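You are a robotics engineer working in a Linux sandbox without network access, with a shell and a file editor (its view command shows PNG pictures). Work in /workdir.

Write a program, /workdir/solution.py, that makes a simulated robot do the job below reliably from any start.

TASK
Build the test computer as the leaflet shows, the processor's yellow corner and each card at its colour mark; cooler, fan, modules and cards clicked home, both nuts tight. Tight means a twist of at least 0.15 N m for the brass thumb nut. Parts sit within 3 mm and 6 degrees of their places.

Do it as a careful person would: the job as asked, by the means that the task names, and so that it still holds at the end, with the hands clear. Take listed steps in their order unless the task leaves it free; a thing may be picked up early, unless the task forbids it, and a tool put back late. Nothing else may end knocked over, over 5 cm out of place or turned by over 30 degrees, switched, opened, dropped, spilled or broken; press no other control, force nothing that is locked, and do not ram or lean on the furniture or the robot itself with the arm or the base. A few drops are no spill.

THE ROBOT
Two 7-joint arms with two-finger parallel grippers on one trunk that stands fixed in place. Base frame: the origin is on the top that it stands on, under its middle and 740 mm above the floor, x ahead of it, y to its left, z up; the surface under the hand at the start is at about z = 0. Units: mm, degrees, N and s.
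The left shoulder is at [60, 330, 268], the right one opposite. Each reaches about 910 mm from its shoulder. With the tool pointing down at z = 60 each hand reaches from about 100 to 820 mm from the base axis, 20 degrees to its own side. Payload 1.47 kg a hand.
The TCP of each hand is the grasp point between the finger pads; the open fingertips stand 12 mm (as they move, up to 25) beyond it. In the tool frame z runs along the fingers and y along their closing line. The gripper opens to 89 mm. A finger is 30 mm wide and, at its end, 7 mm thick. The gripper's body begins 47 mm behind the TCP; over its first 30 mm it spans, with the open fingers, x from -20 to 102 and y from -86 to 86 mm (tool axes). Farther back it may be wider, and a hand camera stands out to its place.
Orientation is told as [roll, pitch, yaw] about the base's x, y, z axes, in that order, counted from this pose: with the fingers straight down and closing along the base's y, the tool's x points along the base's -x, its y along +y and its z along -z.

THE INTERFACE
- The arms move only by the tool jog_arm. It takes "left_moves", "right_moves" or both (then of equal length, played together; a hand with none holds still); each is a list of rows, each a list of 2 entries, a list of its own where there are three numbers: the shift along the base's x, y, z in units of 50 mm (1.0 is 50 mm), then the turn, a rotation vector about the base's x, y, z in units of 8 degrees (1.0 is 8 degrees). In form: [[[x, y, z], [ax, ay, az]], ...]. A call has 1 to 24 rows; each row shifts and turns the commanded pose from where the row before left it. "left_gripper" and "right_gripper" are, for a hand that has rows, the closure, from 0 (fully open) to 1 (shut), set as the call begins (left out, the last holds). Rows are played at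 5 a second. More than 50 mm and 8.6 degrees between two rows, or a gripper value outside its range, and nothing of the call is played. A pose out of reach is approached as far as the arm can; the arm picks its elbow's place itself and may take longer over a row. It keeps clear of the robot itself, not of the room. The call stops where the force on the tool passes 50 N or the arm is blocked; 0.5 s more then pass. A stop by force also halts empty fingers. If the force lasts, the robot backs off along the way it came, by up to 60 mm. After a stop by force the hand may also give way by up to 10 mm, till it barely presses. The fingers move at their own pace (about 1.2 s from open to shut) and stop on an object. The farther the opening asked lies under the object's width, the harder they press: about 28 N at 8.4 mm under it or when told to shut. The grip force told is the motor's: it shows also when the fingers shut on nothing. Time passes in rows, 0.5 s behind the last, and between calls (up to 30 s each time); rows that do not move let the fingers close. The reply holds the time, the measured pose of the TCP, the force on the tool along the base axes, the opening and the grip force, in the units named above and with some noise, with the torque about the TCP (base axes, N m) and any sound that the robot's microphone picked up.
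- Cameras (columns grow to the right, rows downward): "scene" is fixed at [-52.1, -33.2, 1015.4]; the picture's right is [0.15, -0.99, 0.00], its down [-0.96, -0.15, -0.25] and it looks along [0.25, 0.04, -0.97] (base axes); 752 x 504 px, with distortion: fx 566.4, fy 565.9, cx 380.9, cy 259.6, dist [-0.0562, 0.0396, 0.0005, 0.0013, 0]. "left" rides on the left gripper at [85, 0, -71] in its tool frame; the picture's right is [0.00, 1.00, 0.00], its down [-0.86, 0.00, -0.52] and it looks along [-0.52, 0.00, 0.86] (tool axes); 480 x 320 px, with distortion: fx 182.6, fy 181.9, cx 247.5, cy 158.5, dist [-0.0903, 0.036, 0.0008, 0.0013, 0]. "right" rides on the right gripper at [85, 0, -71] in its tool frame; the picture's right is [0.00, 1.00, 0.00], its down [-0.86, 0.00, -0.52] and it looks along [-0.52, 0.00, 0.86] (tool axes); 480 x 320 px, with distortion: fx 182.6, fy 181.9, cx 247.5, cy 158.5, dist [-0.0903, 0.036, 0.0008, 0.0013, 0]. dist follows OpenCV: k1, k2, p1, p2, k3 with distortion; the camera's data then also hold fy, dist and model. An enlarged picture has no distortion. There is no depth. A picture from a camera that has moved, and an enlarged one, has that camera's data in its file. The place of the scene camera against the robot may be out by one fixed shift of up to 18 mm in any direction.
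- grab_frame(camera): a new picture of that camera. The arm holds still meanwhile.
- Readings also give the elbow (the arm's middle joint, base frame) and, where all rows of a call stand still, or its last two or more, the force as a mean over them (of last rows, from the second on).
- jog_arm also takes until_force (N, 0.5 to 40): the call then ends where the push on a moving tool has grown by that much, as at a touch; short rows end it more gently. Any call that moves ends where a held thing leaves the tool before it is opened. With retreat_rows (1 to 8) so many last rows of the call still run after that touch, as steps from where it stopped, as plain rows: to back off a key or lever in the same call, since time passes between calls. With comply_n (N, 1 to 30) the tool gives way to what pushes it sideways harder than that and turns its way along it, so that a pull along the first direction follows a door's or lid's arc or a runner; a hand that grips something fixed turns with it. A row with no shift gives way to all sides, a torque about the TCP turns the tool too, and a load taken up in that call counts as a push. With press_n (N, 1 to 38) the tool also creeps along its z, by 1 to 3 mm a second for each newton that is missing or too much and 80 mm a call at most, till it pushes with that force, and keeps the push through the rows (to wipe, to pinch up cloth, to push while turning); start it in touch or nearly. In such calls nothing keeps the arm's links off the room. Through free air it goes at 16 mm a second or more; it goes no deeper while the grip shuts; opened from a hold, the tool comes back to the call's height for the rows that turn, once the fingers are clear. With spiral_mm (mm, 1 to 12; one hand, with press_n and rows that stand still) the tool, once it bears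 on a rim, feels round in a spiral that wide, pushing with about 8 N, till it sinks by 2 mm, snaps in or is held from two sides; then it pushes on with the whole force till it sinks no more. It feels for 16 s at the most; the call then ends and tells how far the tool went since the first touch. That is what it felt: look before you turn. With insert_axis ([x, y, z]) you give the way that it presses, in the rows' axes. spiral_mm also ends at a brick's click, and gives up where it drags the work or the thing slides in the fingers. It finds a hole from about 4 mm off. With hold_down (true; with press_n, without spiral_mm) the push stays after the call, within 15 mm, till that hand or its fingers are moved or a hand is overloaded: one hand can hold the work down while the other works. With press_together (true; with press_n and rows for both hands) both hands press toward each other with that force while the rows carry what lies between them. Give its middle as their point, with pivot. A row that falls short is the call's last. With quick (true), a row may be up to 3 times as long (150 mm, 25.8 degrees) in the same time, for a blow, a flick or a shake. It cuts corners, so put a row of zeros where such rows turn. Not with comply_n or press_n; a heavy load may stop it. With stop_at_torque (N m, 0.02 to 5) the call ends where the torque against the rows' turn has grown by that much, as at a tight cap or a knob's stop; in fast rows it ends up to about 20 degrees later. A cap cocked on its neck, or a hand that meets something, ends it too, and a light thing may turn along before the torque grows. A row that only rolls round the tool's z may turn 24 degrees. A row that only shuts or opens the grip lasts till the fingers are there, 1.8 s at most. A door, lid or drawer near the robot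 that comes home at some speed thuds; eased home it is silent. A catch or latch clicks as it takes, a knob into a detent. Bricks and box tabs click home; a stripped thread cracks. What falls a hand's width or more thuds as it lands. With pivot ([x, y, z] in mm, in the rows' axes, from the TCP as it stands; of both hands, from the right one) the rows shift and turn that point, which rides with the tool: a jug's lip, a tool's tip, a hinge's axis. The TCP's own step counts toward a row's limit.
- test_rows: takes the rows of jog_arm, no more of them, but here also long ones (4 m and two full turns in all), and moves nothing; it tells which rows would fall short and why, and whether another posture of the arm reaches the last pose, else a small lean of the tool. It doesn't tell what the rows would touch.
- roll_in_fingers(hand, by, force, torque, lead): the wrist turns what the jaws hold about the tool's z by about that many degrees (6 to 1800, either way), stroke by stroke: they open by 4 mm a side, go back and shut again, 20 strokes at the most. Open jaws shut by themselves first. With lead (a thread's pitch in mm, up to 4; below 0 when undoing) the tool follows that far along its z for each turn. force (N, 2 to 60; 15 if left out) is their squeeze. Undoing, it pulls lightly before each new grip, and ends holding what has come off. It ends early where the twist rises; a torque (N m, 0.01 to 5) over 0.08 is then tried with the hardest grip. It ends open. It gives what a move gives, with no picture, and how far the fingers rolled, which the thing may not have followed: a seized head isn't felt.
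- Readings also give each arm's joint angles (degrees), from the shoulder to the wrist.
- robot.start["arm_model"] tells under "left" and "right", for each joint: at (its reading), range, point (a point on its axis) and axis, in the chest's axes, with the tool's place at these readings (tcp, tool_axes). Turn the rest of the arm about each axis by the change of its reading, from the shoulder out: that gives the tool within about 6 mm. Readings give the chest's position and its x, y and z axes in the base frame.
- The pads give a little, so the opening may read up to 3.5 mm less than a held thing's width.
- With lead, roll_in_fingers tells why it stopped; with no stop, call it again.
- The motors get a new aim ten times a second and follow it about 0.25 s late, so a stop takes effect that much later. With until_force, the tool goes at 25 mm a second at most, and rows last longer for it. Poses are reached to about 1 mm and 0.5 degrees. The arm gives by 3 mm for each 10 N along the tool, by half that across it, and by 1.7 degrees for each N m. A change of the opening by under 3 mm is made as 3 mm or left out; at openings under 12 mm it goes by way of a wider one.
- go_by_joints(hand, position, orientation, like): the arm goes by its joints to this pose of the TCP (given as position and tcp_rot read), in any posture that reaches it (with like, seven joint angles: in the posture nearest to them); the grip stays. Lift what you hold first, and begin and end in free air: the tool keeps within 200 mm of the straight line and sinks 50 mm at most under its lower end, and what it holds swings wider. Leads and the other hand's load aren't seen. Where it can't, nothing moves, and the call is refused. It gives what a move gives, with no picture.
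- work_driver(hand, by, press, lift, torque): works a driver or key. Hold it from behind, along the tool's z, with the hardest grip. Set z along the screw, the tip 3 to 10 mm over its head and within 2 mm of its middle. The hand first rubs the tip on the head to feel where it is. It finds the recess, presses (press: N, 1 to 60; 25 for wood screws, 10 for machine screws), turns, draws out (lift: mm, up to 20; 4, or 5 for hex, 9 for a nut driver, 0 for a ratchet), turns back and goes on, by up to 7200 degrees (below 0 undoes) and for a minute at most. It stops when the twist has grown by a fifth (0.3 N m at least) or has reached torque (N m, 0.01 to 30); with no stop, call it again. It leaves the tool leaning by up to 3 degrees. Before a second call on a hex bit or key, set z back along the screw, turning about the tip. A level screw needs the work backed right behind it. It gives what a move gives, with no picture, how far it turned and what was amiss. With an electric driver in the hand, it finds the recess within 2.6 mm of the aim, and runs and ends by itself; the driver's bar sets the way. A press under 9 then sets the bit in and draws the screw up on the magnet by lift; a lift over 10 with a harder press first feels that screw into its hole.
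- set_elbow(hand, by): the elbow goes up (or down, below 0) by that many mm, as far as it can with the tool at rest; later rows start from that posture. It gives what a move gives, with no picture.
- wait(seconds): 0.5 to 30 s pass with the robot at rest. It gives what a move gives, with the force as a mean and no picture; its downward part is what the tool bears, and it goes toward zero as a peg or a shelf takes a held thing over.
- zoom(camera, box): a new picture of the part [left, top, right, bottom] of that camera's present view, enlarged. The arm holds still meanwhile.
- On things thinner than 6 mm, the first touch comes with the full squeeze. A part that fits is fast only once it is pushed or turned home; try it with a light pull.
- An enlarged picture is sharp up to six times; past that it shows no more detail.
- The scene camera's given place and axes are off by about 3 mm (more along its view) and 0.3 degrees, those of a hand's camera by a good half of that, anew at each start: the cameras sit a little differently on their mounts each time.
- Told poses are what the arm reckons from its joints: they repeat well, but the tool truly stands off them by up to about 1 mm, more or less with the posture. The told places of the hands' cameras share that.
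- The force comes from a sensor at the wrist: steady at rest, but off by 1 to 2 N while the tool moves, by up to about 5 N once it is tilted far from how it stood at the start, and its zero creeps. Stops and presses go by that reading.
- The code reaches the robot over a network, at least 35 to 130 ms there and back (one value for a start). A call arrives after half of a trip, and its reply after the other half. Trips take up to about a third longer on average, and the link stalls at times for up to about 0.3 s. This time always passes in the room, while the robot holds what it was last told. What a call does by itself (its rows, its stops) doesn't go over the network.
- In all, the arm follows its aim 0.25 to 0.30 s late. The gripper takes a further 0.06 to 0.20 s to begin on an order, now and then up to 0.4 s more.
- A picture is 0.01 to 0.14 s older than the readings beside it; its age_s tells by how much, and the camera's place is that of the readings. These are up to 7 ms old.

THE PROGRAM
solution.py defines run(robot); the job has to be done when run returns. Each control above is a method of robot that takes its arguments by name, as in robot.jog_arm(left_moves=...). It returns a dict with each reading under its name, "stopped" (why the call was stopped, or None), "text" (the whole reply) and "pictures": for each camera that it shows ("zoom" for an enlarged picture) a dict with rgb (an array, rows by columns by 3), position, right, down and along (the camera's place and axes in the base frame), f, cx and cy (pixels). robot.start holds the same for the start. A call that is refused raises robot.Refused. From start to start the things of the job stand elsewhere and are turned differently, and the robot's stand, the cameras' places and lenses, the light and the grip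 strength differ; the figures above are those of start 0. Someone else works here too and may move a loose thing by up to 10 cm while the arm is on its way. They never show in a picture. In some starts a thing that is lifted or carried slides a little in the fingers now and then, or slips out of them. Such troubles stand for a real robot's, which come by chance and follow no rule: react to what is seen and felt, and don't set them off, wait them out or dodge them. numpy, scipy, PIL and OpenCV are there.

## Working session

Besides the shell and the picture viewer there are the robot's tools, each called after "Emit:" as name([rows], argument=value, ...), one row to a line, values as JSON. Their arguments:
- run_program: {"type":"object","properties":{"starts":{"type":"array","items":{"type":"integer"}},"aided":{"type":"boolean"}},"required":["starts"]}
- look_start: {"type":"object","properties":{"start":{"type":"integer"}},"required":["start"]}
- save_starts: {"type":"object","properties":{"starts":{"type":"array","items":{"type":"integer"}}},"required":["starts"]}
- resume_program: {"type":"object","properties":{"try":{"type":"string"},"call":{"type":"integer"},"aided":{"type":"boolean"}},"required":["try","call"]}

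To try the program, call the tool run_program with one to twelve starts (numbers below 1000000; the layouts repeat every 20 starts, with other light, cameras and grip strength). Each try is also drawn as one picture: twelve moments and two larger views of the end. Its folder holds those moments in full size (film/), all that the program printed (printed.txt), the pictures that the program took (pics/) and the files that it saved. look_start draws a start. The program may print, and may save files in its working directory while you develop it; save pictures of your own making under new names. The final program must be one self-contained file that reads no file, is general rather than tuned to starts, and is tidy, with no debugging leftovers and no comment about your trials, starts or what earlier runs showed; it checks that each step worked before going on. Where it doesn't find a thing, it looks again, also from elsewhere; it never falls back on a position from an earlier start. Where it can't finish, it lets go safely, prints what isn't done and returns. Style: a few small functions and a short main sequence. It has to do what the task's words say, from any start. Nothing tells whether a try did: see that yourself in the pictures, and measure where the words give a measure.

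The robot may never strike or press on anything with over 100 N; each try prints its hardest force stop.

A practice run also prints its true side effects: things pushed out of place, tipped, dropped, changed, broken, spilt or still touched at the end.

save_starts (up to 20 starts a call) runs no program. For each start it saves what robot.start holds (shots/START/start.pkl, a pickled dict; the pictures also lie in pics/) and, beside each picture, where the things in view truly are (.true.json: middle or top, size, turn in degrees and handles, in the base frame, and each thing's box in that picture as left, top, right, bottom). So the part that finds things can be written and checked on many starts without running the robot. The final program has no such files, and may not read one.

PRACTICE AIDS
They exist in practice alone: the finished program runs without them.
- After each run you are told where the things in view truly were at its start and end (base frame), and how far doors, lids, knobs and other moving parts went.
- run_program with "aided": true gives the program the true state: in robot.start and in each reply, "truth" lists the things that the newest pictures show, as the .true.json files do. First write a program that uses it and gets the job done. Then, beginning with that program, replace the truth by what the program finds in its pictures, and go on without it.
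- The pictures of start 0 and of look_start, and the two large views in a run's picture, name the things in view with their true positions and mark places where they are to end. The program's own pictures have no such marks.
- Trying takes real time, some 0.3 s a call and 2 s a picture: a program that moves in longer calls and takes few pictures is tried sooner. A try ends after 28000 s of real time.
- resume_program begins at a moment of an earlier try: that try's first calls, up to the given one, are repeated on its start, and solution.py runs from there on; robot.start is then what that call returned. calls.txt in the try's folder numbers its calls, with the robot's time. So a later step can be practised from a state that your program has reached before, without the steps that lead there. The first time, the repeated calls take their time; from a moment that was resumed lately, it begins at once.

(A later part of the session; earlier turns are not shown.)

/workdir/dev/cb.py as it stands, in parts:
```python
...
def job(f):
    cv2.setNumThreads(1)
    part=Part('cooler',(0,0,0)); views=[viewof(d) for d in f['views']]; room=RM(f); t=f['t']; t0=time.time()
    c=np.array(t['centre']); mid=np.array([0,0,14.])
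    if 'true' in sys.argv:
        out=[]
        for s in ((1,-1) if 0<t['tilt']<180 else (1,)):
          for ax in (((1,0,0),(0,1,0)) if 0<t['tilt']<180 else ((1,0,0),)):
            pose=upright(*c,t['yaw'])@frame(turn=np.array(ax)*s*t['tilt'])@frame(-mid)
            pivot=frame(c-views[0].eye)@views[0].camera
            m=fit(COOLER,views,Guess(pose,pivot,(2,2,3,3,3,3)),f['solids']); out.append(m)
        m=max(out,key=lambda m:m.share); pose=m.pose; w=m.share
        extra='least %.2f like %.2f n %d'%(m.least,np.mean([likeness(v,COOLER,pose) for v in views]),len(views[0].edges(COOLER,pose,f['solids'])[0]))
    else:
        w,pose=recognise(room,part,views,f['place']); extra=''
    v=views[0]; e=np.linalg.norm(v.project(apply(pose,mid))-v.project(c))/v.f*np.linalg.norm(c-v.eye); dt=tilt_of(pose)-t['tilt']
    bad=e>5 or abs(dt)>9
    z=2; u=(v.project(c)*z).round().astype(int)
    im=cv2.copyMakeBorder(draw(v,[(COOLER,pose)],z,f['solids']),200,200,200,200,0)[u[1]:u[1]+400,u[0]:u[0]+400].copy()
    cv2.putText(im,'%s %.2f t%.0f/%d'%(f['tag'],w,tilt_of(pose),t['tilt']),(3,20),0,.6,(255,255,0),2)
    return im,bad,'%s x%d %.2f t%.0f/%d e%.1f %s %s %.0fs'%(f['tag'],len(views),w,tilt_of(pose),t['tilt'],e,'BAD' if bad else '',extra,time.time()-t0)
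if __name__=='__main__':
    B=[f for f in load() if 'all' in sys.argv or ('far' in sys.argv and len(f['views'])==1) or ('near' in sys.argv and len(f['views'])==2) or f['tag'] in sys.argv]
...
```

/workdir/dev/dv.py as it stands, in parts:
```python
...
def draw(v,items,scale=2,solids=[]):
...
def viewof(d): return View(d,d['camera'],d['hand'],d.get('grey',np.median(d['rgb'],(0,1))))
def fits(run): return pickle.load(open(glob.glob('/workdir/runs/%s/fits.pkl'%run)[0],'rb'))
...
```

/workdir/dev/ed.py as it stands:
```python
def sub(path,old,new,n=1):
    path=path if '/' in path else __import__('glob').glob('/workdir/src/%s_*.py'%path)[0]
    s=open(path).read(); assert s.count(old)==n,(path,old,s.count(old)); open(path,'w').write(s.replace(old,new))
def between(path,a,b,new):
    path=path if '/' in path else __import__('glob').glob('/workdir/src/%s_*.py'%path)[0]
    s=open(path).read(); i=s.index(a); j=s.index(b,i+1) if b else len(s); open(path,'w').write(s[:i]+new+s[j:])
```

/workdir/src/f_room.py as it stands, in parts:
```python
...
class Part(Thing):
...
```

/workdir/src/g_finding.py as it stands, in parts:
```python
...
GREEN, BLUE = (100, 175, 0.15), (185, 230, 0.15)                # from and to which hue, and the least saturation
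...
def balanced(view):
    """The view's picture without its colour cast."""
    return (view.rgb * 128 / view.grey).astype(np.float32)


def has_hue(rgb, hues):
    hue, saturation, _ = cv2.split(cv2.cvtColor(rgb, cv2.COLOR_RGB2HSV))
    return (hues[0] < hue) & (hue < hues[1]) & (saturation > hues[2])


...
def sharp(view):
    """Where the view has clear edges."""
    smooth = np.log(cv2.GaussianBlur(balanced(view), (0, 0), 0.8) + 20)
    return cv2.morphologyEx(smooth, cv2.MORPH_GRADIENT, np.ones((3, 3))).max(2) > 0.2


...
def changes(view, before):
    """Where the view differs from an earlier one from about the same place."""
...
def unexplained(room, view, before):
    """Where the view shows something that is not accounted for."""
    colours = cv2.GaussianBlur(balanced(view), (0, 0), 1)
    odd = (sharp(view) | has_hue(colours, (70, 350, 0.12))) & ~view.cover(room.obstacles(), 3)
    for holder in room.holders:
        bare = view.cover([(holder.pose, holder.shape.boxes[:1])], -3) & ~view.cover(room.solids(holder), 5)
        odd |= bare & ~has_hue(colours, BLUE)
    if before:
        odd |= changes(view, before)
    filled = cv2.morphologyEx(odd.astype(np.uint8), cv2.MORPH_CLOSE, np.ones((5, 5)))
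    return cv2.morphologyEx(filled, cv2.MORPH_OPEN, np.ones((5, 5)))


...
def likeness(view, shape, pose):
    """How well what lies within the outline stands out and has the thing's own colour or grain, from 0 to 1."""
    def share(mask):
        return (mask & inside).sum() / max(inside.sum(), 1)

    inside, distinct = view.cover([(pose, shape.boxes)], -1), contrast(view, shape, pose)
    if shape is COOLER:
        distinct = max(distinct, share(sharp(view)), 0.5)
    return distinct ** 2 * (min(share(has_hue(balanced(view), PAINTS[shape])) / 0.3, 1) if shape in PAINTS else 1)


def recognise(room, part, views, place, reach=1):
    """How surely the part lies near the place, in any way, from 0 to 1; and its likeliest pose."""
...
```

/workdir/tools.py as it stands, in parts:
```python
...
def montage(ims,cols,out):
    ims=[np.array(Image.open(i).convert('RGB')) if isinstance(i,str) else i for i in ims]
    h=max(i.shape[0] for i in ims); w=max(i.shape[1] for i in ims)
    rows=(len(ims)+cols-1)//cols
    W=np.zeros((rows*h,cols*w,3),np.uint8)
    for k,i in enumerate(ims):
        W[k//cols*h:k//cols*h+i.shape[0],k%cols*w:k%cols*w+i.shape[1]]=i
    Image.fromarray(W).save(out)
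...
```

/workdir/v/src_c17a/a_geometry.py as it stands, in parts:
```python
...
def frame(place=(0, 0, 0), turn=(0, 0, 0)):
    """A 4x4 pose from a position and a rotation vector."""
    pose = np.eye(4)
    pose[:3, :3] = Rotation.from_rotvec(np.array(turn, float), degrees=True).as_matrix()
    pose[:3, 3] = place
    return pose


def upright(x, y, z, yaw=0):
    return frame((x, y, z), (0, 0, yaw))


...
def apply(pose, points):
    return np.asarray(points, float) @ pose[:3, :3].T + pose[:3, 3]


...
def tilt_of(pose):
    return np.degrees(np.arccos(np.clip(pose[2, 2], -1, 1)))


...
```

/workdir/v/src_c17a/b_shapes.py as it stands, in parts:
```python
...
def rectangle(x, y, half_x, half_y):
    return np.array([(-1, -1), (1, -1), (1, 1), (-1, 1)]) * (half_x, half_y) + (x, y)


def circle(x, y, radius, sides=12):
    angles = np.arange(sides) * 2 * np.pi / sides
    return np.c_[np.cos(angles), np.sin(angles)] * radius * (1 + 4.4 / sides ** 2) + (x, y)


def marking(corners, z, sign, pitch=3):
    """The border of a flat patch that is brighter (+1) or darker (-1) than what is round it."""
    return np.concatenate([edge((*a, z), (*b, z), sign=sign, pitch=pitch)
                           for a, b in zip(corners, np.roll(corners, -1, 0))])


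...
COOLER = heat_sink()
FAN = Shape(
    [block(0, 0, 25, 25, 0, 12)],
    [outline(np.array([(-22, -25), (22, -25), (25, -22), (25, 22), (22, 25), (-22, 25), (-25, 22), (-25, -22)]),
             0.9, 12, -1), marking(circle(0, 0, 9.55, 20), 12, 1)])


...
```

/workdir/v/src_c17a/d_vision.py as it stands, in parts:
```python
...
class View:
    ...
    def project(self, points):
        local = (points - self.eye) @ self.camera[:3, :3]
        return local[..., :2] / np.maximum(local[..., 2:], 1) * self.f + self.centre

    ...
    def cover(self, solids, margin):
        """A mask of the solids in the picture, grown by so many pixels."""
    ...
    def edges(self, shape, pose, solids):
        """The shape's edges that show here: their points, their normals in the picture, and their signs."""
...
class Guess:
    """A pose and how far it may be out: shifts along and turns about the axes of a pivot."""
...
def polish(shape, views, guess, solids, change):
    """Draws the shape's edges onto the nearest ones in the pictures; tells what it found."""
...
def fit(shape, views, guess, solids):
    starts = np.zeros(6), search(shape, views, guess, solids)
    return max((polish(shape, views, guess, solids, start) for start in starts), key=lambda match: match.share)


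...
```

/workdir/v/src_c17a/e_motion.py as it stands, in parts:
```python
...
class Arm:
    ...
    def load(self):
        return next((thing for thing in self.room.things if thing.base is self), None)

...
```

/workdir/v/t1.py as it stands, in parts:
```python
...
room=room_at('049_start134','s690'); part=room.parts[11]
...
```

View /workdir/v/a.png

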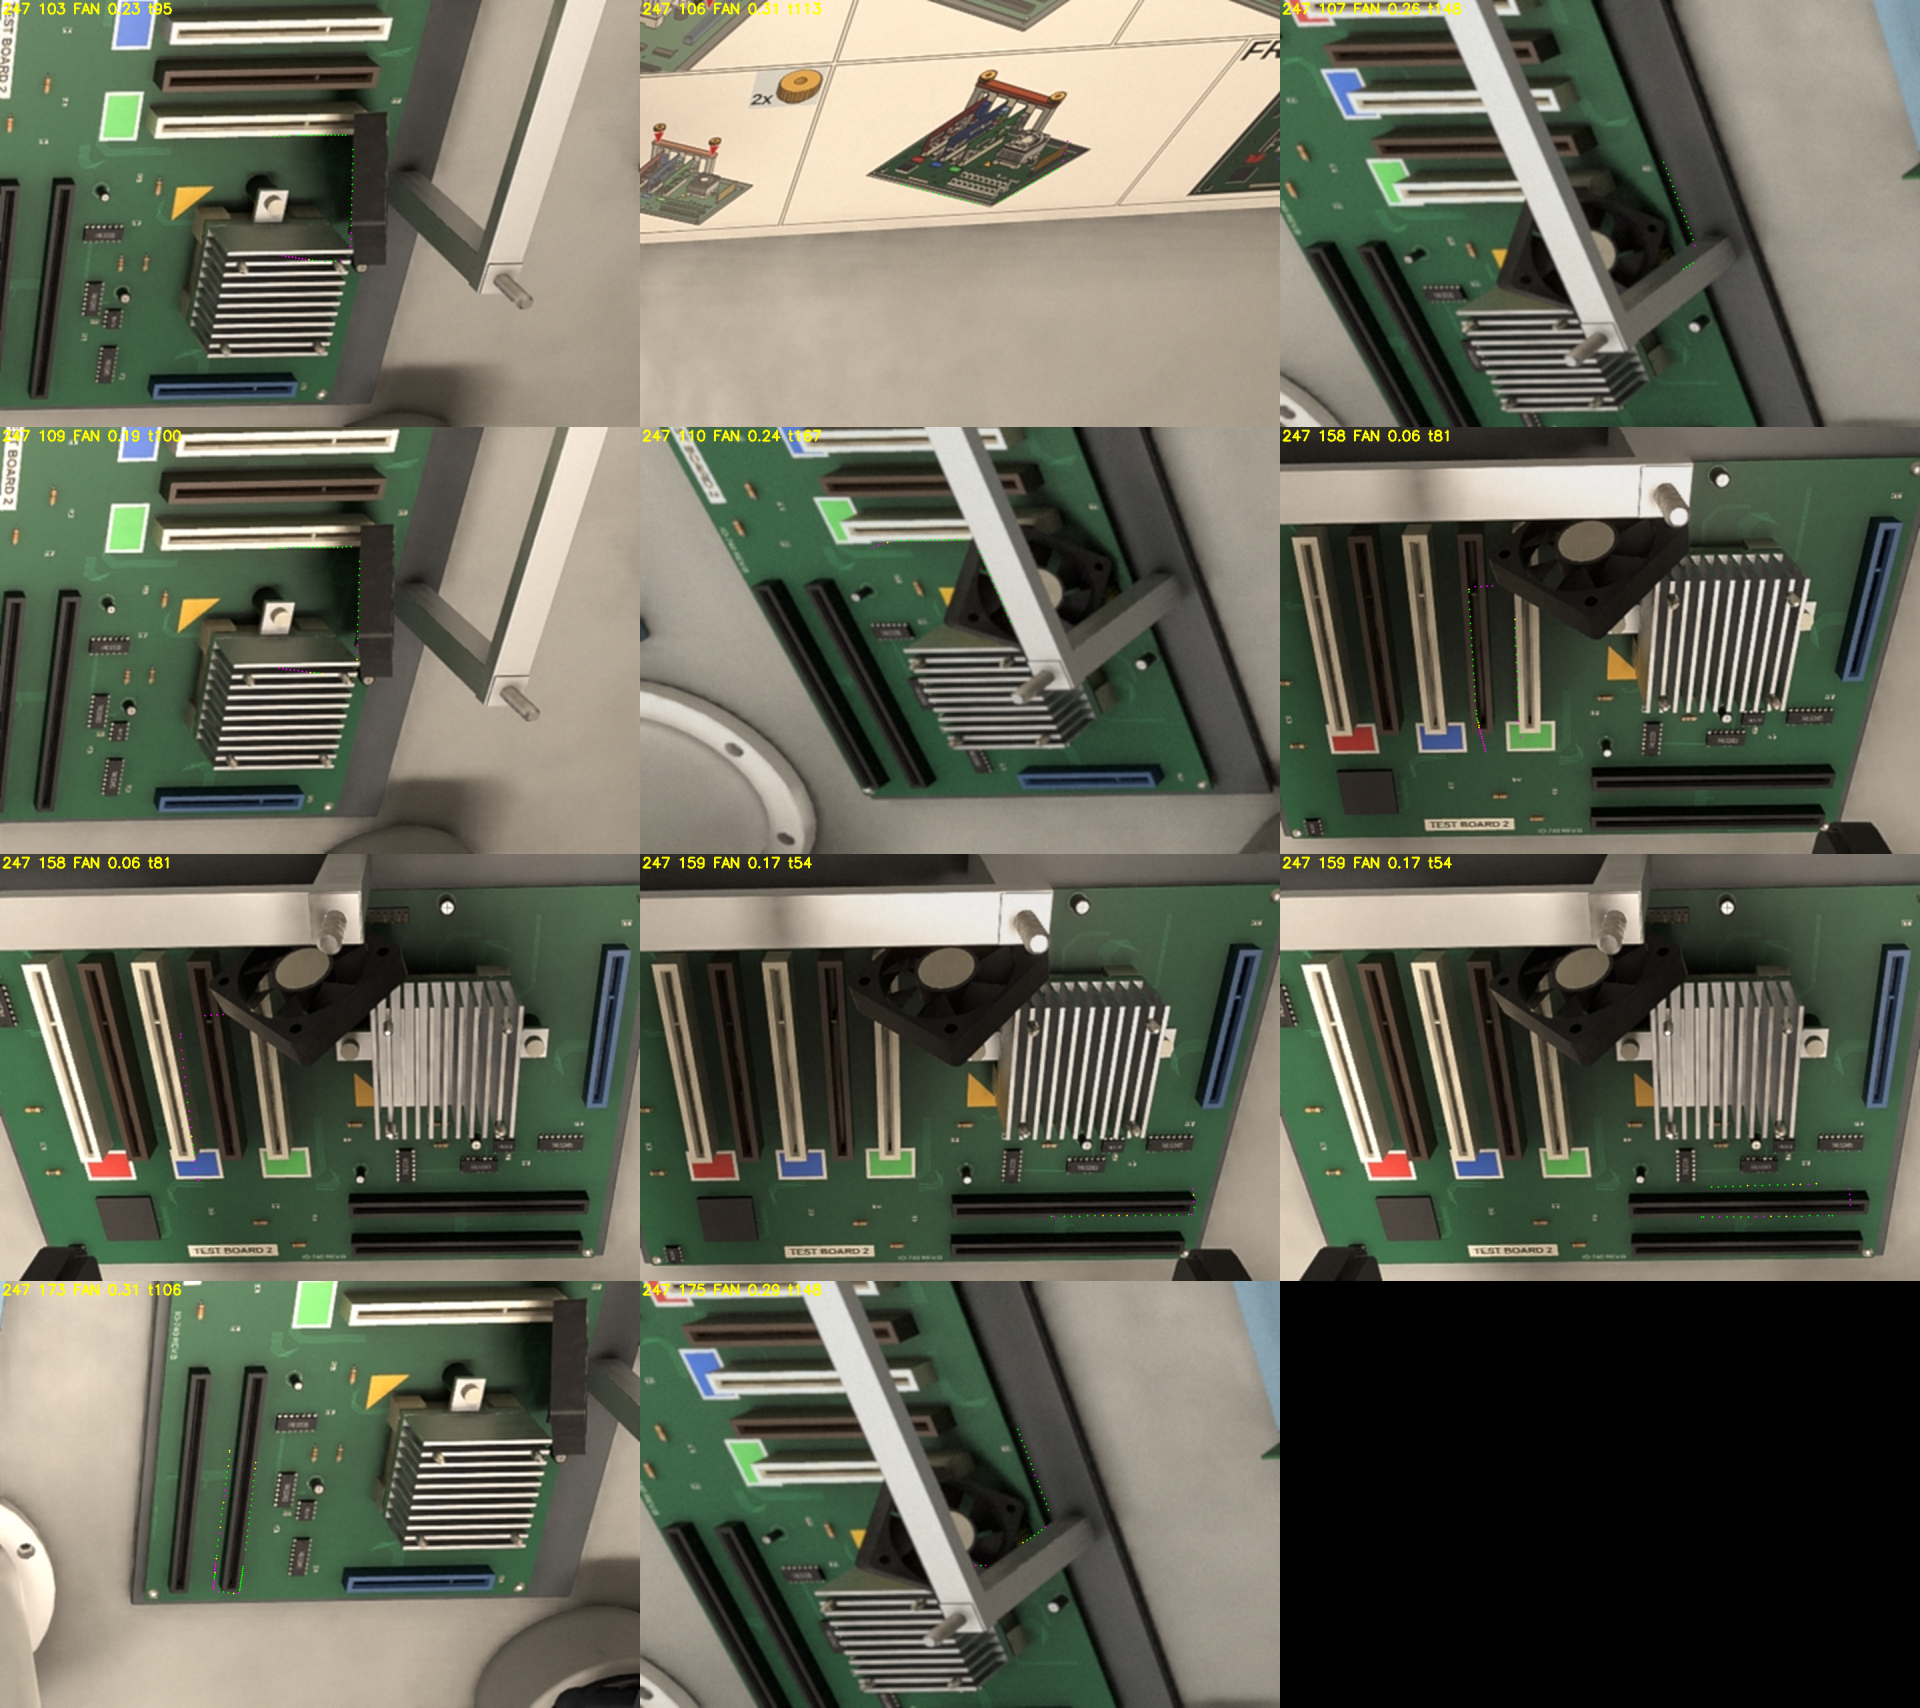

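```bash
cd /workdir; cat dev/dv.py; cat > dev/fl.py <<'E'
import glob,pickle,numpy as np,sys
B=[]
for f in sorted(glob.glob('runs/0[45]*/fits.pkl')):
    try: F=pickle.load(open(f,'rb'))
    except Exception: continue
    seen=[]
    for i,d in enumerate(F):
        if d['name']=='FAN' and 'place' in d and d.get('truth'):
            t=[x for x in d['truth'] if 'fan' in x['name']]
            if t:
                t=t[0]; e=np.linalg.norm(np.array(t['centre'][:2])-d['place'][:2]); key=(tuple(t['centre']),len(d['views']),tuple((d['views'][0]['camera'][:3,3]/30).round()),e<45)
                if seen.count(key)>=(1 if e<45 else 3): continue
                seen.append(key); d['t']=t; d['tag']='%s:%d'%(f.split('/')[1][9:],i); d['pos']=e<45; B.append(d)
                print(d['tag'],len(d['views']),'%.2f'%d['share'],t['centre'],t['tilt'],'e %.0f'%e)
pickle.dump(B,open('dev/fb.pkl','wb'))
E
python3 dev/fl.py
```

```text
import sys,glob,pickle,time,json
sys.path[:0]=['/workdir']
exec(''.join(open(p).read() for p in sorted(glob.glob('/workdir/src/[a-z]_*.py'))))
from tools import montage
np.set_printoptions(precision=2,suppress=True,linewidth=170)
def camof(p):
    C=frame(p['position']); C[:3,:3]=np.c_[p['right'],p['down'],p['along']]; return C
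def delta(A,B):
    D=inv(A)@B; return np.r_[D[:3,3],turn_between(np.eye(4),D)]
def draw(v,items,scale=2,solids=[]):
    im=cv2.resize(v.rgb.astype(np.uint8),None,fx=scale,fy=scale,interpolation=cv2.INTER_CUBIC)
    for shape,pose in items:
        P,n,s=v.edges(shape,pose,solids)
        if not len(P): continue
        u=v.project(apply(pose,P)); m,f=v.nearest_edges(u,n,s,1.5)
        for a,mm,ff in zip(u,m,f):
            cv2.circle(im,tuple(np.round((a+.5)*scale-.5).astype(int).tolist()),1,(0,255,0) if ff and abs(mm)<.5 else (255,255,0) if ff and abs(mm)<1 else (255,0,255),-1)
    return im
def shape_of(n): return globals()[n]
def guess_of(f): return Guess(f['prior'],f['pivot'],f['doubt'])
def viewof(d): return View(d,d['camera'],d['hand'],d.get('grey',np.median(d['rgb'],(0,1))))
def fits(run): return pickle.load(open(glob.glob('/workdir/runs/%s/fits.pkl'%run)[0],'rb'))
class _R:
    class Refused(Exception): pass
def room_at(run,key):
    CP=pickle.load(open('/workdir/runs/%s/cp.pkl'%run,'rb'))[key]
    r=_R(); r.start=CP['start']; room=Room(r); nodes=room.things+room.arms
    for o,d in zip(nodes,CP['nodes']): vars(o).update(d)
    for t,b in zip(room.things,CP['bases']): t.base=None if b is None else nodes[b]
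    vars(room).update(CP['room']); return room
def data(run): return pickle.load(open('/workdir/runs/%s/data.pkl'%run,'rb'))
NAMES={'processor':'processor','cooler':'processor cooler','fan':'cooler fan','regulator':'regulator module','memory module':'memory module','card':'card','clamp bar':'clamp bar','nut':'brass thumb nut','chassis':'test computer chassis','chip holder':'chip holder','card holder':'card holder'}
EXTRA={5:[dict(name='brass thumb nut',centre=[166,-312,11],yaw=140,tilt=90)]}
def truth_of(layout):
    T={}
    for f in glob.glob('/workdir/shots/%d/pics/*.true.json'%layout):
        d=json.load(open(f)); d=d if isinstance(d,list) else d.get('things',d)
        for t in d: T[(t['name'],tuple(t['centre']))]=t
    return list(T.values())
40:42 1 0.77 [266.0, -109.0, 6.0] 0 e 4
41:41 1 0.63 [266.0, -64.0, 6.0] 0 e 5
41:64 2 0.55 [266.0, -64.0, 6.0] 0 e 10
41:88 1 0.47 [334.0, 341.0, 28.0] 23 e 3
41:89 2 0.45 [334.0, 341.0, 28.0] 23 e 3
40:42 1 0.79 [266.0, -109.0, 6.0] 0 e 4
40:73 2 0.68 [266.0, -109.0, 6.0] 0 e 3
41:41 1 0.59 [266.0, -64.0, 6.0] 0 e 5
41:66 2 0.76 [266.0, -64.0, 6.0] 0 e 13
72:38 1 0.11 [352.0, -14.0, 6.0] 0 e 273
72:39 1 0.64 [352.0, -14.0, 6.0] 0 e 7
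72:65 2 0.71 [352.0, -14.0, 6.0] 0 e 3
61:38 1 0.70 [266.0, -64.0, 6.0] 0 e 9
61:61 2 0.63 [266.0, -64.0, 6.0] 0 e 5
63:92 1 0.01 [246.0, -34.0, 32.0] 28 e 257
63:93 1 0.12 [246.0, -34.0, 32.0] 28 e 25
63:95 1 0.23 [246.0, -34.0, 32.0] 28 e 15
63:96 1 0.03 [246.0, -34.0, 32.0] 28 e 241
63:97 1 0.10 [246.0, -34.0, 32.0] 28 e 391
63:98 1 0.05 [246.0, -34.0, 32.0] 28 e 448
63:99 2 0.19 [246.0, -34.0, 32.0] 28 e 3
63:113 1 0.12 [246.0, -34.0, 32.0] 28 e 248
63:116 1 0.04 [246.0, -34.0, 32.0] 28 e 385
63:117 1 0.10 [246.0, -34.0, 32.0] 28 e 302
63:118 1 0.03 [246.0, -34.0, 32.0] 28 e 446
63:119 1 0.03 [246.0, -34.0, 32.0] 28 e 514
63:120 1 0.27 [246.0, -34.0, 32.0] 28 e 287
63:121 1 0.03 [246.0, -34.0, 32.0] 28 e 531
63:122 2 0.01 [246.0, -34.0, 32.0] 28 e 288
63:139 2 0.04 [246.0, -34.0, 32.0] 28 e 232
63:156 2 0.04 [246.0, -34.0, 32.0] 28 e 232
63:171 2 0.04 [246.0, -34.0, 32.0] 28 e 232
63:187 1 0.09 [246.0, -34.0, 32.0] 28 e 323
63:188 1 0.11 [246.0, -34.0, 32.0] 28 e 337
63:189 1 0.04 [246.0, -34.0, 32.0] 28 e 376
63:192 2 0.15 [246.0, -34.0, 32.0] 28 e 342
63:208 1 0.15 [246.0, -34.0, 32.0] 28 e 377
63:210 2 0.03 [246.0, -34.0, 32.0] 28 e 386
120:39 1 0.68 [266.0, -109.0, 6.0] 0 e 7
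120:73 2 0.78 [266.0, -109.0, 6.0] 0 e 1
136:73 1 0.53 [355.0, -276.0, 19.0] 6 e 15
136:74 2 0.55 [355.0, -276.0, 19.0] 6 e 4
140:39 1 0.03 [266.0, -109.0, 6.0] 0 e 160
140:40 1 0.68 [266.0, -109.0, 6.0] 0 e 6
140:93 2 0.59 [266.0, -109.0, 6.0] 0 e 6
141:38 1 0.02 [266.0, -64.0, 6.0] 0 e 152
141:39 1 0.70 [266.0, -64.0, 6.0] 0 e 4
141:64 2 0.66 [266.0, -64.0, 6.0] 0 e 1
160:39 1 0.02 [266.0, -109.0, 6.0] 0 e 164
160:40 1 0.27 [266.0, -109.0, 6.0] 0 e 135
160:41 1 0.73 [266.0, -109.0, 6.0] 0 e 5
161:38 1 0.03 [266.0, -64.0, 6.0] 0 e 153
161:39 1 0.79 [266.0, -64.0, 6.0] 0 e 5
161:99 2 0.62 [266.0, -64.0, 6.0] 0 e 2
161:114 1 0.23 [302.0, 65.0, 28.0] 3 e 4
161:116 1 0.01 [302.0, 65.0, 28.0] 3 e 138
161:117 1 0.27 [302.0, 65.0, 28.0] 3 e 9
161:118 1 0.10 [302.0, 65.0, 28.0] 3 e 131
161:119 1 0.23 [302.0, 65.0, 28.0] 3 e 170
161:120 1 0.10 [302.0, 65.0, 28.0] 3 e 198
161:121 1 0.18 [302.0, 65.0, 28.0] 3 e 700
161:122 2 0.17 [302.0, 65.0, 28.0] 3 e 5
166:205 1 0.51 [279.0, -228.0, 20.0] 0 e 0
166:206 2 0.57 [279.0, -228.0, 20.0] 0 e 1
208:72 1 0.03 [313.0, -260.0, 16.0] 0 e 79
208:73 1 0.03 [313.0, -260.0, 16.0] 0 e 78
208:74 1 0.52 [313.0, -260.0, 16.0] 0 e 4
208:75 2 0.55 [313.0, -260.0, 16.0] 0 e 2
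212:44 1 0.02 [352.0, -14.0, 6.0] 0 e 189
212:45 1 0.10 [352.0, -14.0, 6.0] 0 e 266
212:46 1 0.66 [352.0, -14.0, 6.0] 0 e 2
212:68 2 0.69 [352.0, -14.0, 6.0] 0 e 2
220:45 1 0.05 [266.0, -109.0, 6.0] 0 e 160
220:46 1 0.67 [266.0, -109.0, 6.0] 0 e 10
220:69 2 0.66 [266.0, -109.0, 6.0] 0 e 2
221:44 1 0.02 [266.0, -64.0, 6.0] 0 e 153
221:45 1 0.62 [266.0, -64.0, 6.0] 0 e 6
221:71 2 0.51 [266.0, -64.0, 6.0] 0 e 1
240:45 1 0.02 [266.0, -109.0, 6.0] 0 e 165
240:46 1 0.71 [266.0, -109.0, 6.0] 0 e 5
247:103 1 0.23 [192.0, 70.0, 47.0] 66 e 28
247:104 1 0.02 [192.0, 70.0, 47.0] 66 e 259
247:105 1 0.09 [192.0, 70.0, 47.0] 66 e 357
247:106 1 0.31 [192.0, 70.0, 47.0] 66 e 309
247:107 1 0.26 [192.0, 70.0, 47.0] 66 e 8
247:108 1 0.25 [192.0, 70.0, 47.0] 66 e 286
247:110 1 0.24 [192.0, 70.0, 47.0] 66 e 81
247:112 1 0.05 [192.0, 70.0, 47.0] 66 e 264
247:113 2 0.04 [192.0, 70.0, 47.0] 66 e 311
247:114 2 0.02 [192.0, 70.0, 47.0] 66 e 311
247:137 2 0.03 [192.0, 70.0, 47.0] 66 e 668
247:138 2 0.02 [192.0, 70.0, 47.0] 66 e 668
247:158 2 0.06 [192.0, 70.0, 47.0] 66 e 34
247:183 2 0.08 [192.0, 70.0, 47.0] 66 e 145
247:184 2 0.07 [192.0, 70.0, 47.0] 66 e 145
251:102 1 0.58 [329.0, -264.0, 20.0] 0 e 2
251:103 2 0.56 [329.0, -264.0, 20.0] 0 e 1
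```

```bash
cd /workdir; cat > dev/fb.py <<'E'
# fan benchmark: python3 dev/fb.py [hard|easy|neg|all|tags] [show] [true]
from dv import *
import multiprocessing as mp
class RM:
    def __init__(s,f): s.f=f; s.parts=[]
    def solids(s,*a): return s.f['solids']
def job(f):
    cv2.setNumThreads(1)
    part=Part('fan',(0,0,0)); views=[viewof(d) for d in f['views']]; room=RM(f); t=f['t']; t0=time.time()
    c=np.array(t['centre']); mid=FAN.middle; extra=''
    if 'true' in sys.argv:
        out=[]
        for yaw in range(0,360,90):
          for h in range(0,360,15) if t['tilt']>4 else (0,):
            pose=frame(c,t['tilt']*np.array([np.cos(np.radians(h)),np.sin(np.radians(h)),0]))@upright(0,0,0,t['yaw']+yaw/4*(t['tilt']>4))@frame(-mid)
            pivot=frame(c-views[0].eye)@views[0].camera
            m=fit(FAN,views,Guess(pose,pivot,(2,2,3,5,5,7)),f['solids']); out.append(m)
        m=max(out,key=lambda m:m.share); pose=m.pose; w=m.share
    else:
        w,pose=recognise(room,part,views,f['place'])
    m=polish(FAN,views,Guess(pose,frame(apply(pose,mid)),np.full(6,.01)),f['solids'],np.zeros(6))
    extra='share %.2f least %.2f like %.2f n %d'%(m.share,m.least,np.mean([likeness(v,FAN,pose) for v in views]),len(views[0].edges(FAN,pose,f['solids'])[0]))
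    v=views[0]; e=np.linalg.norm(v.project(apply(pose,mid))-v.project(c))/v.f*np.linalg.norm(c-v.eye); dt=tilt_of(pose)-t['tilt']
    bad=(e>5 or abs(dt)>9) if f['pos'] else (w>.1 and e>5)
    z=3; u=(v.project(c if f['pos'] else apply(pose,mid))*z).round().astype(int).clip(0,(480*z,320*z))
    im=cv2.copyMakeBorder(draw(v,[(FAN,pose)],z,f['solids']),200,200,200,200,0)[u[1]:u[1]+400,u[0]:u[0]+400].copy()
    im=(255*(im/255)**.6).astype(np.uint8)
    cv2.putText(im,'%s %.2f t%.0f/%d'%(f['tag'],w,tilt_of(pose),t['tilt']),(3,20),0,.6,(255,255,0),2)
    return im,bad,'%s x%d %.2f t%.0f/%d e%.1f %s %s %.0fs'%(f['tag'],len(views),w,tilt_of(pose),t['tilt'],e,'BAD' if bad else '',extra,time.time()-t0)
if __name__=='__main__':
    kind=lambda f:'neg' if not f['pos'] else 'hard' if f['share']<.5 else 'easy'
    B=[f for f in pickle.load(open('dev/fb.pkl','rb')) if 'all' in sys.argv or kind(f) in sys.argv or f['tag'] in sys.argv]
    if 'easy' in sys.argv: B=[f for k,f in enumerate(B) if kind(f)!='easy' or k%4==0]
    if 'neg' in sys.argv: B=[f for f in B if kind(f)!='neg' or f['share']>.095]
    with mp.Pool(2) as p: R=p.map(job,B,1)
    for r in R: print(r[2])
    print('bad',sum(r[1] for r in R),'of',len(R))
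    ims=[r[0] for r in R if r[1] or 'show' in sys.argv]
    if ims: montage(ims[:20],5 if len(ims)>12 else 4,'v/a.png')
E
export PYTHONPATH=$PYTHONPATH:dev; time python3 dev/fb.py hard 220:69 show
```

```text
41:88 x1 0.47 t22/23 e3.8  share 0.91 least 0.83 like 0.54 n 105 8s
41:89 x2 0.50 t22/23 e2.3  share 0.86 least 0.77 like 0.61 n 102 9s
63:93 x1 0.15 t101/28 e54.7 BAD share 0.83 least 0.38 like 0.28 n 36 7s
63:95 x1 0.23 t27/28 e3.3  share 0.72 least 0.65 like 0.40 n 107 8s
63:99 x2 0.19 t27/28 e2.3  share 0.62 least 0.56 like 0.38 n 107 8s
161:114 x1 0.18 t6/3 e2.0  share 0.46 least 0.36 like 0.45 n 112 8s
161:117 x1 0.27 t2/3 e1.0  share 0.71 least 0.64 like 0.40 n 114 8s
161:122 x2 0.17 t4/3 e0.7  share 0.46 least 0.39 like 0.40 n 107 9s
220:69 x2 0.66 t1/0 e1.4  share 0.89 least 0.79 like 0.78 n 108 9s
247:103 x1 0.23 t94/66 e31.4 BAD share 0.78 least 0.67 like 0.37 n 45 7s
247:107 x1 0.26 t148/66 e28.7 BAD share 0.72 least 0.48 like 0.49 n 19 7s
247:158 x2 0.05 t93/66 e52.6 BAD share 0.27 least 0.20 like 0.18 n 30 8s
bad 4 of 12
real	0m50.644s
user	1m33.042s
sys	0m0.523s
```

View /workdir/v/a.png

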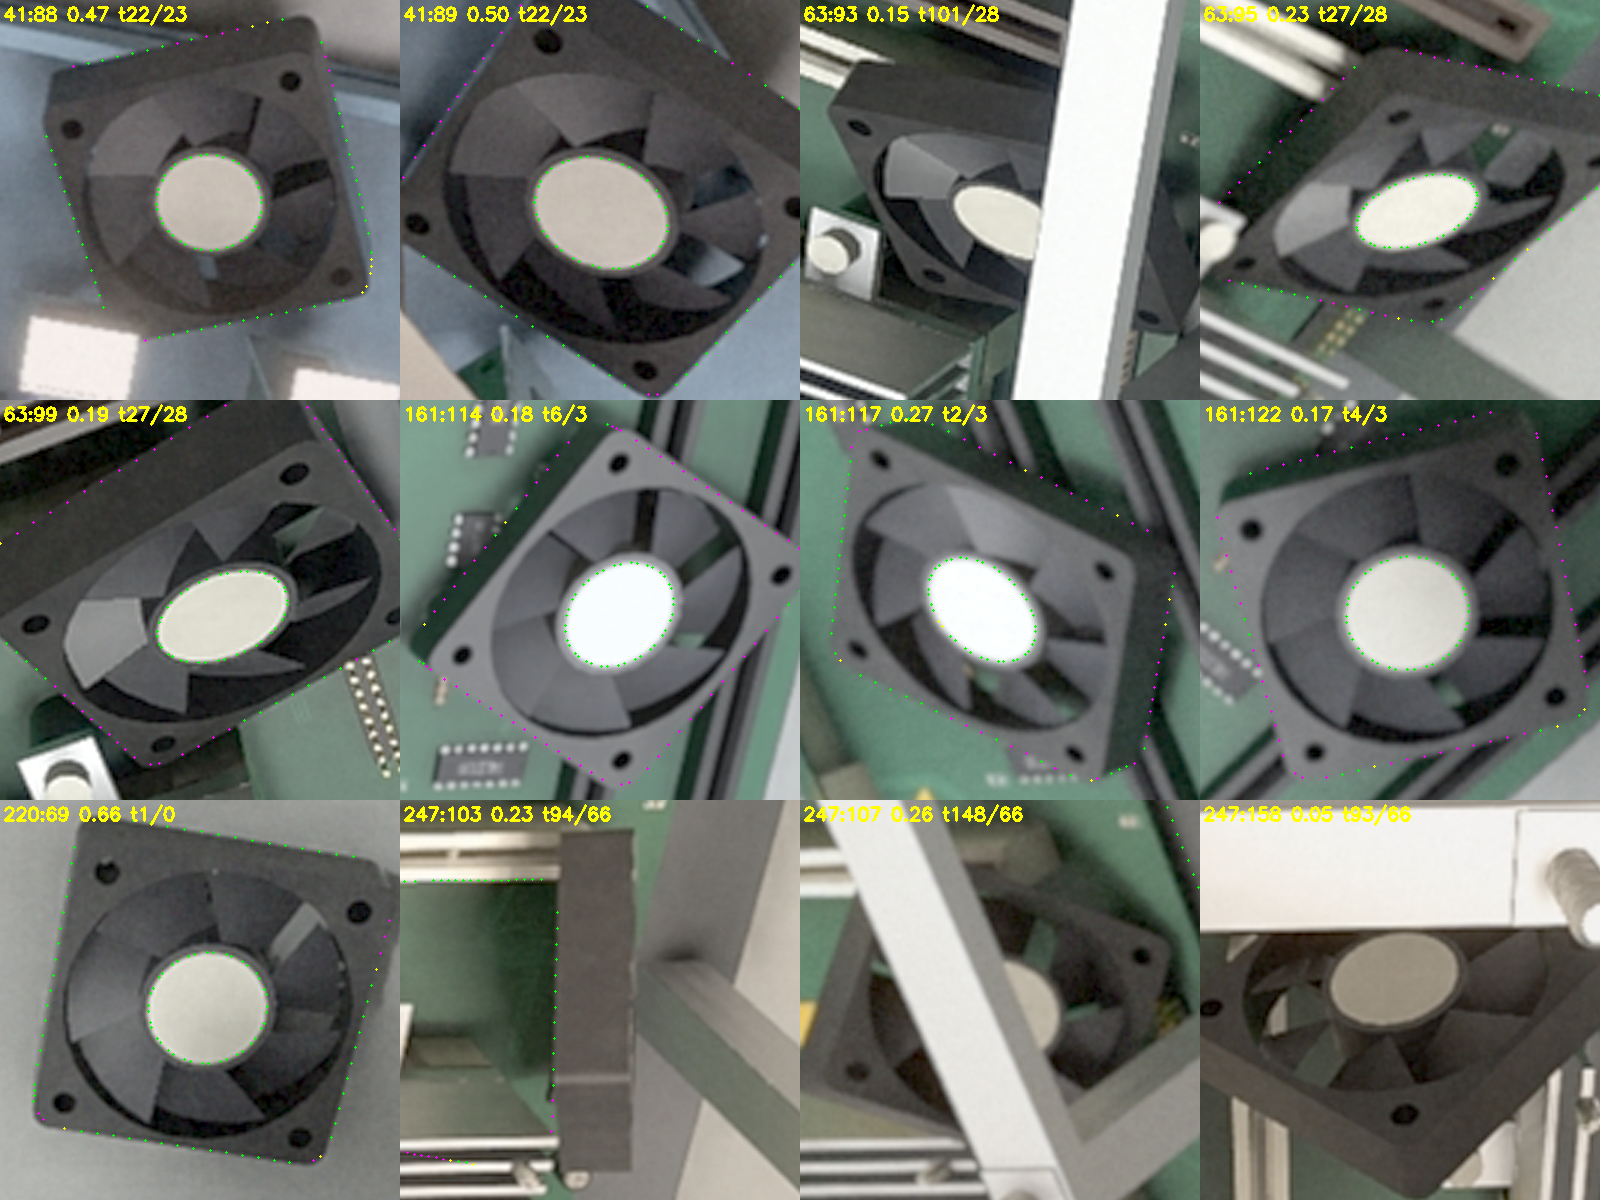

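```bash
cd /workdir; export PYTHONPATH=$PYTHONPATH:dev; python3 - <<'E'
from dv import *
B={f['tag']:f for f in pickle.load(open('dev/fb.pkl','rb'))}
ims=[]
for tag in '220:69','161:122','41:89','251:103':
    f=B[tag]; v=viewof(f['views'][0]); g=np.dstack(np.meshgrid(np.arange(-30,30,.125),np.arange(-30,30,.125)))
    P=apply(f['pose'],np.dstack([g,np.full(g.shape[:2],12)]))
    im=cv2.remap(v.rgb,v.project(P).astype(np.float32),None,cv2.INTER_CUBIC).clip(0,255)
    r=np.linalg.norm(g,axis=2); print(tag,[round(im[(r>a-.1)&(r<a+.1)].mean(),1).item() for a in np.arange(21,25.1,.25)], (im[r>11]*128/v.grey).mean(0))
    im=(255*(im/255)**.6).astype(np.uint8)
    for x,y in rectangle(0,0,20,20): cv2.circle(im,(int((x+30)*8),int((y+30)*8)),int(1.95*8),(255,0,0),1)
    cv2.circle(im,(240,240),int(23.5*8),(255,0,0),1)
    ims.append(im)
montage(ims,4,'v/a.png')
E
```

```text
220:69 [29.5, 27.700000762939453, 25.399999618530273, 23.399999618530273, 21.799999237060547, 20.5, 18.5, 17.700000762939453, 19.600000381469727, 24.399999618530273, 30.299999237060547, 34.5, 36.0, 35.79999923706055, 35.29999923706055, 35.29999923706055, 36.599998474121094] [51.4  48.85 49.13]
161:122 [23.399999618530273, 21.899999618530273, 19.899999618530273, 18.100000381469727, 17.0, 17.600000381469727, 21.600000381469727, 28.799999237060547, 37.70000076293945, 45.900001525878906, 52.099998474121094, 55.900001525878906, 57.5, 57.70000076293945, 57.0, 56.0, 54.70000076293945] [35.66 37.37 36.22]
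41:89 [20.899999618530273, 20.700000762939453, 20.399999618530273, 20.299999237060547, 19.799999237060547, 19.200000762939453, 18.399999618530273, 18.0, 18.700000762939453, 21.100000381469727, 24.299999237060547, 27.100000381469727, 28.200000762939453, 28.299999237060547, 28.0, 28.0, 29.100000381469727] [50.89 48.96 49.49]
251:103 [40.099998474121094, 38.70000076293945, 37.20000076293945, 35.599998474121094, 34.400001525878906, 35.599998474121094, 41.70000076293945, 54.400001525878906, 71.4000015258789, 88.0999984741211, 101.0, 109.0, 112.0999984741211, 112.5999984741211, 112.0, 111.5999984741211, 111.30000305175781] [65.81 70.06 77.32]
```

View /workdir/v/a.png

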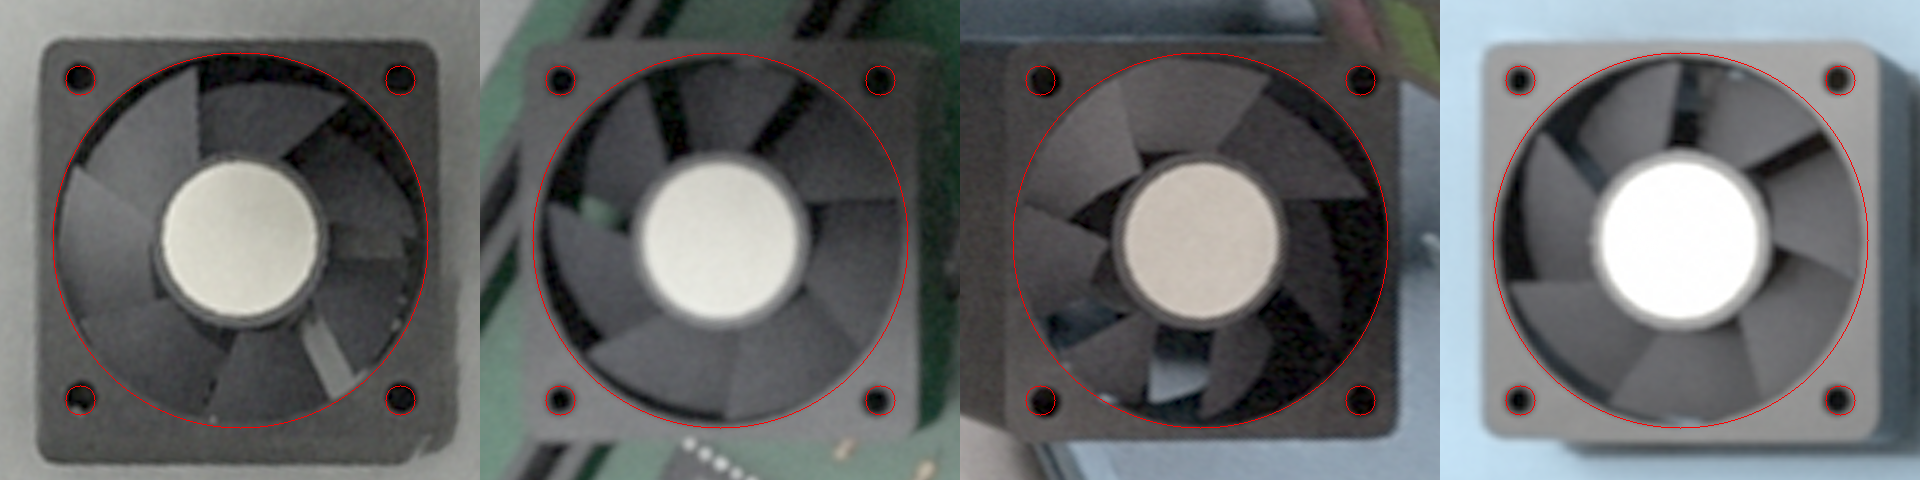

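```bash
cd /workdir; export PYTHONPATH=$PYTHONPATH:dev; python3 - <<'E'
from ed import *
sub('b',"""             0.9, 12, -1), marking(circle(0, 0, 9.55, 20), 12, 1)])
""","""             0.9, 12), marking(circle(0, 0, 9.55, 20), 12, 1)]
    + [face(hole, z, -1, 5) for face, z in ((marking, 12), (underside, 0))
       for hole in (circle(0, 0, 23.1, 16), *(circle(*pin, 1.85, 5) for pin in rectangle(0, 0, 20, 20)))])
""")
sub('g',"""    if shape is COOLER:
        distinct = max(distinct, share(sharp(view)), 0.5)
""","""    if shape is COOLER:
        distinct = max(distinct, share(sharp(view)), 0.5)
    if shape is FAN:
        return max(distinct, 0.7) ** 2 * share(~has_hue(balanced(view), (*GREEN[:2], 0.25))) ** 2
""")
sub('g',"        odd |= changes(view, before)\n","        odd |= changes(view, before) & ~view.cover([room.leaflet], 0)\n")
E
time python3 dev/fb.py hard neg easy
```

```text
40:42 x1 0.81 t2/0 e3.2  share 0.93 least 0.86 like 0.90 n 186 12s
41:88 x1 0.44 t23/23 e3.7  share 0.86 least 0.80 like 0.53 n 177 11s
41:89 x2 0.50 t22/23 e2.2  share 0.86 least 0.80 like 0.60 n 170 13s
41:66 x2 0.76 t0/0 e2.0  share 0.96 least 0.93 like 0.80 n 186 14s
72:38 x1 0.22 t94/0 e367.5 BAD share 0.56 least 0.49 like 0.49 n 68 10s
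61:38 x1 0.84 t1/0 e4.6  share 0.97 least 0.91 like 0.90 n 181 11s
63:93 x1 0.19 t70/28 e30.0 BAD share 0.92 least 0.00 like 0.49 n 23 9s
63:95 x1 0.28 t27/28 e3.3  share 0.73 least 0.67 like 0.46 n 179 11s
63:97 x1 0.21 t95/28 e436.2 BAD share 0.60 least 0.34 like 0.49 n 23 10s
63:99 x2 0.33 t152/28 e2.2 BAD share 0.83 least 0.78 like 0.49 n 121 13s
63:113 x1 0.15 t115/28 e430.8 BAD share 0.53 least 0.22 like 0.49 n 38 11s
63:117 x1 0.21 t122/28 e232.9 BAD share 0.58 least 0.41 like 0.49 n 38 10s
63:120 x1 0.26 t85/28 e260.2 BAD share 0.96 least 0.25 like 0.49 n 26 6s
63:188 x1 0.18 t87/28 e418.5 BAD share 0.60 least 0.28 like 0.49 n 50 11s
63:192 x2 0.23 t68/28 e511.8 BAD share 0.61 least 0.44 like 0.50 n 23 11s
63:208 x1 0.21 t52/28 e281.5 BAD share 0.73 least 0.22 like 0.49 n 30 7s
136:73 x1 0.72 t6/6 e1.1  share 0.96 least 0.92 like 0.77 n 173 11s
140:93 x2 0.68 t0/0 e1.0  share 0.92 least 0.84 like 0.78 n 180 14s
160:40 x1 0.25 t111/0 e104.1 BAD share 0.84 least 0.38 like 0.49 n 25 11s
161:39 x1 0.78 t2/0 e0.8  share 0.90 least 0.80 like 0.92 n 181 11s
161:114 x1 0.36 t3/3 e1.8  share 0.91 least 0.85 like 0.41 n 181 12s
161:117 x1 0.31 t2/3 e0.8  share 0.81 least 0.72 like 0.41 n 186 11s
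161:118 x1 0.13 t51/3 e166.9 BAD share 0.59 least 0.00 like 0.49 n 68 11s
161:119 x1 0.15 t109/3 e283.7 BAD share 0.43 least 0.27 like 0.51 n 106 11s
161:120 x1 0.18 t64/3 e318.1 BAD share 0.59 least 0.20 like 0.49 n 44 10s
161:121 x1 0.17 t70/3 e828.9 BAD share 0.76 least 0.07 like 0.49 n 38 10s
161:122 x2 0.35 t3/3 e0.6  share 0.81 least 0.79 like 0.44 n 179 13s
212:45 x1 0.22 t96/0 e362.0 BAD share 0.56 least 0.51 like 0.49 n 66 12s
221:45 x1 0.76 t1/0 e0.9  share 0.98 least 0.93 like 0.80 n 181 11s
247:103 x1 0.23 t52/66 e52.8 BAD share 0.46 least 0.32 like 0.49 n 81 8s
247:106 x1 0.11 t108/66 e428.5 BAD share 0.39 least 0.24 like 0.40 n 106 9s
247:107 x1 0.13 t35/66 e17.6 BAD share 0.41 least 0.26 like 0.47 n 59 7s
247:108 x1 0.19 t97/66 e454.3 BAD share 0.68 least 0.26 like 0.47 n 68 8s
247:110 x1 0.18 t95/66 e58.1 BAD share 0.54 least 0.37 like 0.47 n 69 6s
247:158 x2 0.14 t97/66 e53.2 BAD share 0.61 least 0.37 like 0.33 n 23 8s
251:103 x2 0.74 t0/0 e1.2  share 0.98 least 0.97 like 0.76 n 180 9s
bad 22 of 36
real	3m10.466s
user	5m44.078s
sys	0m21.818s
```

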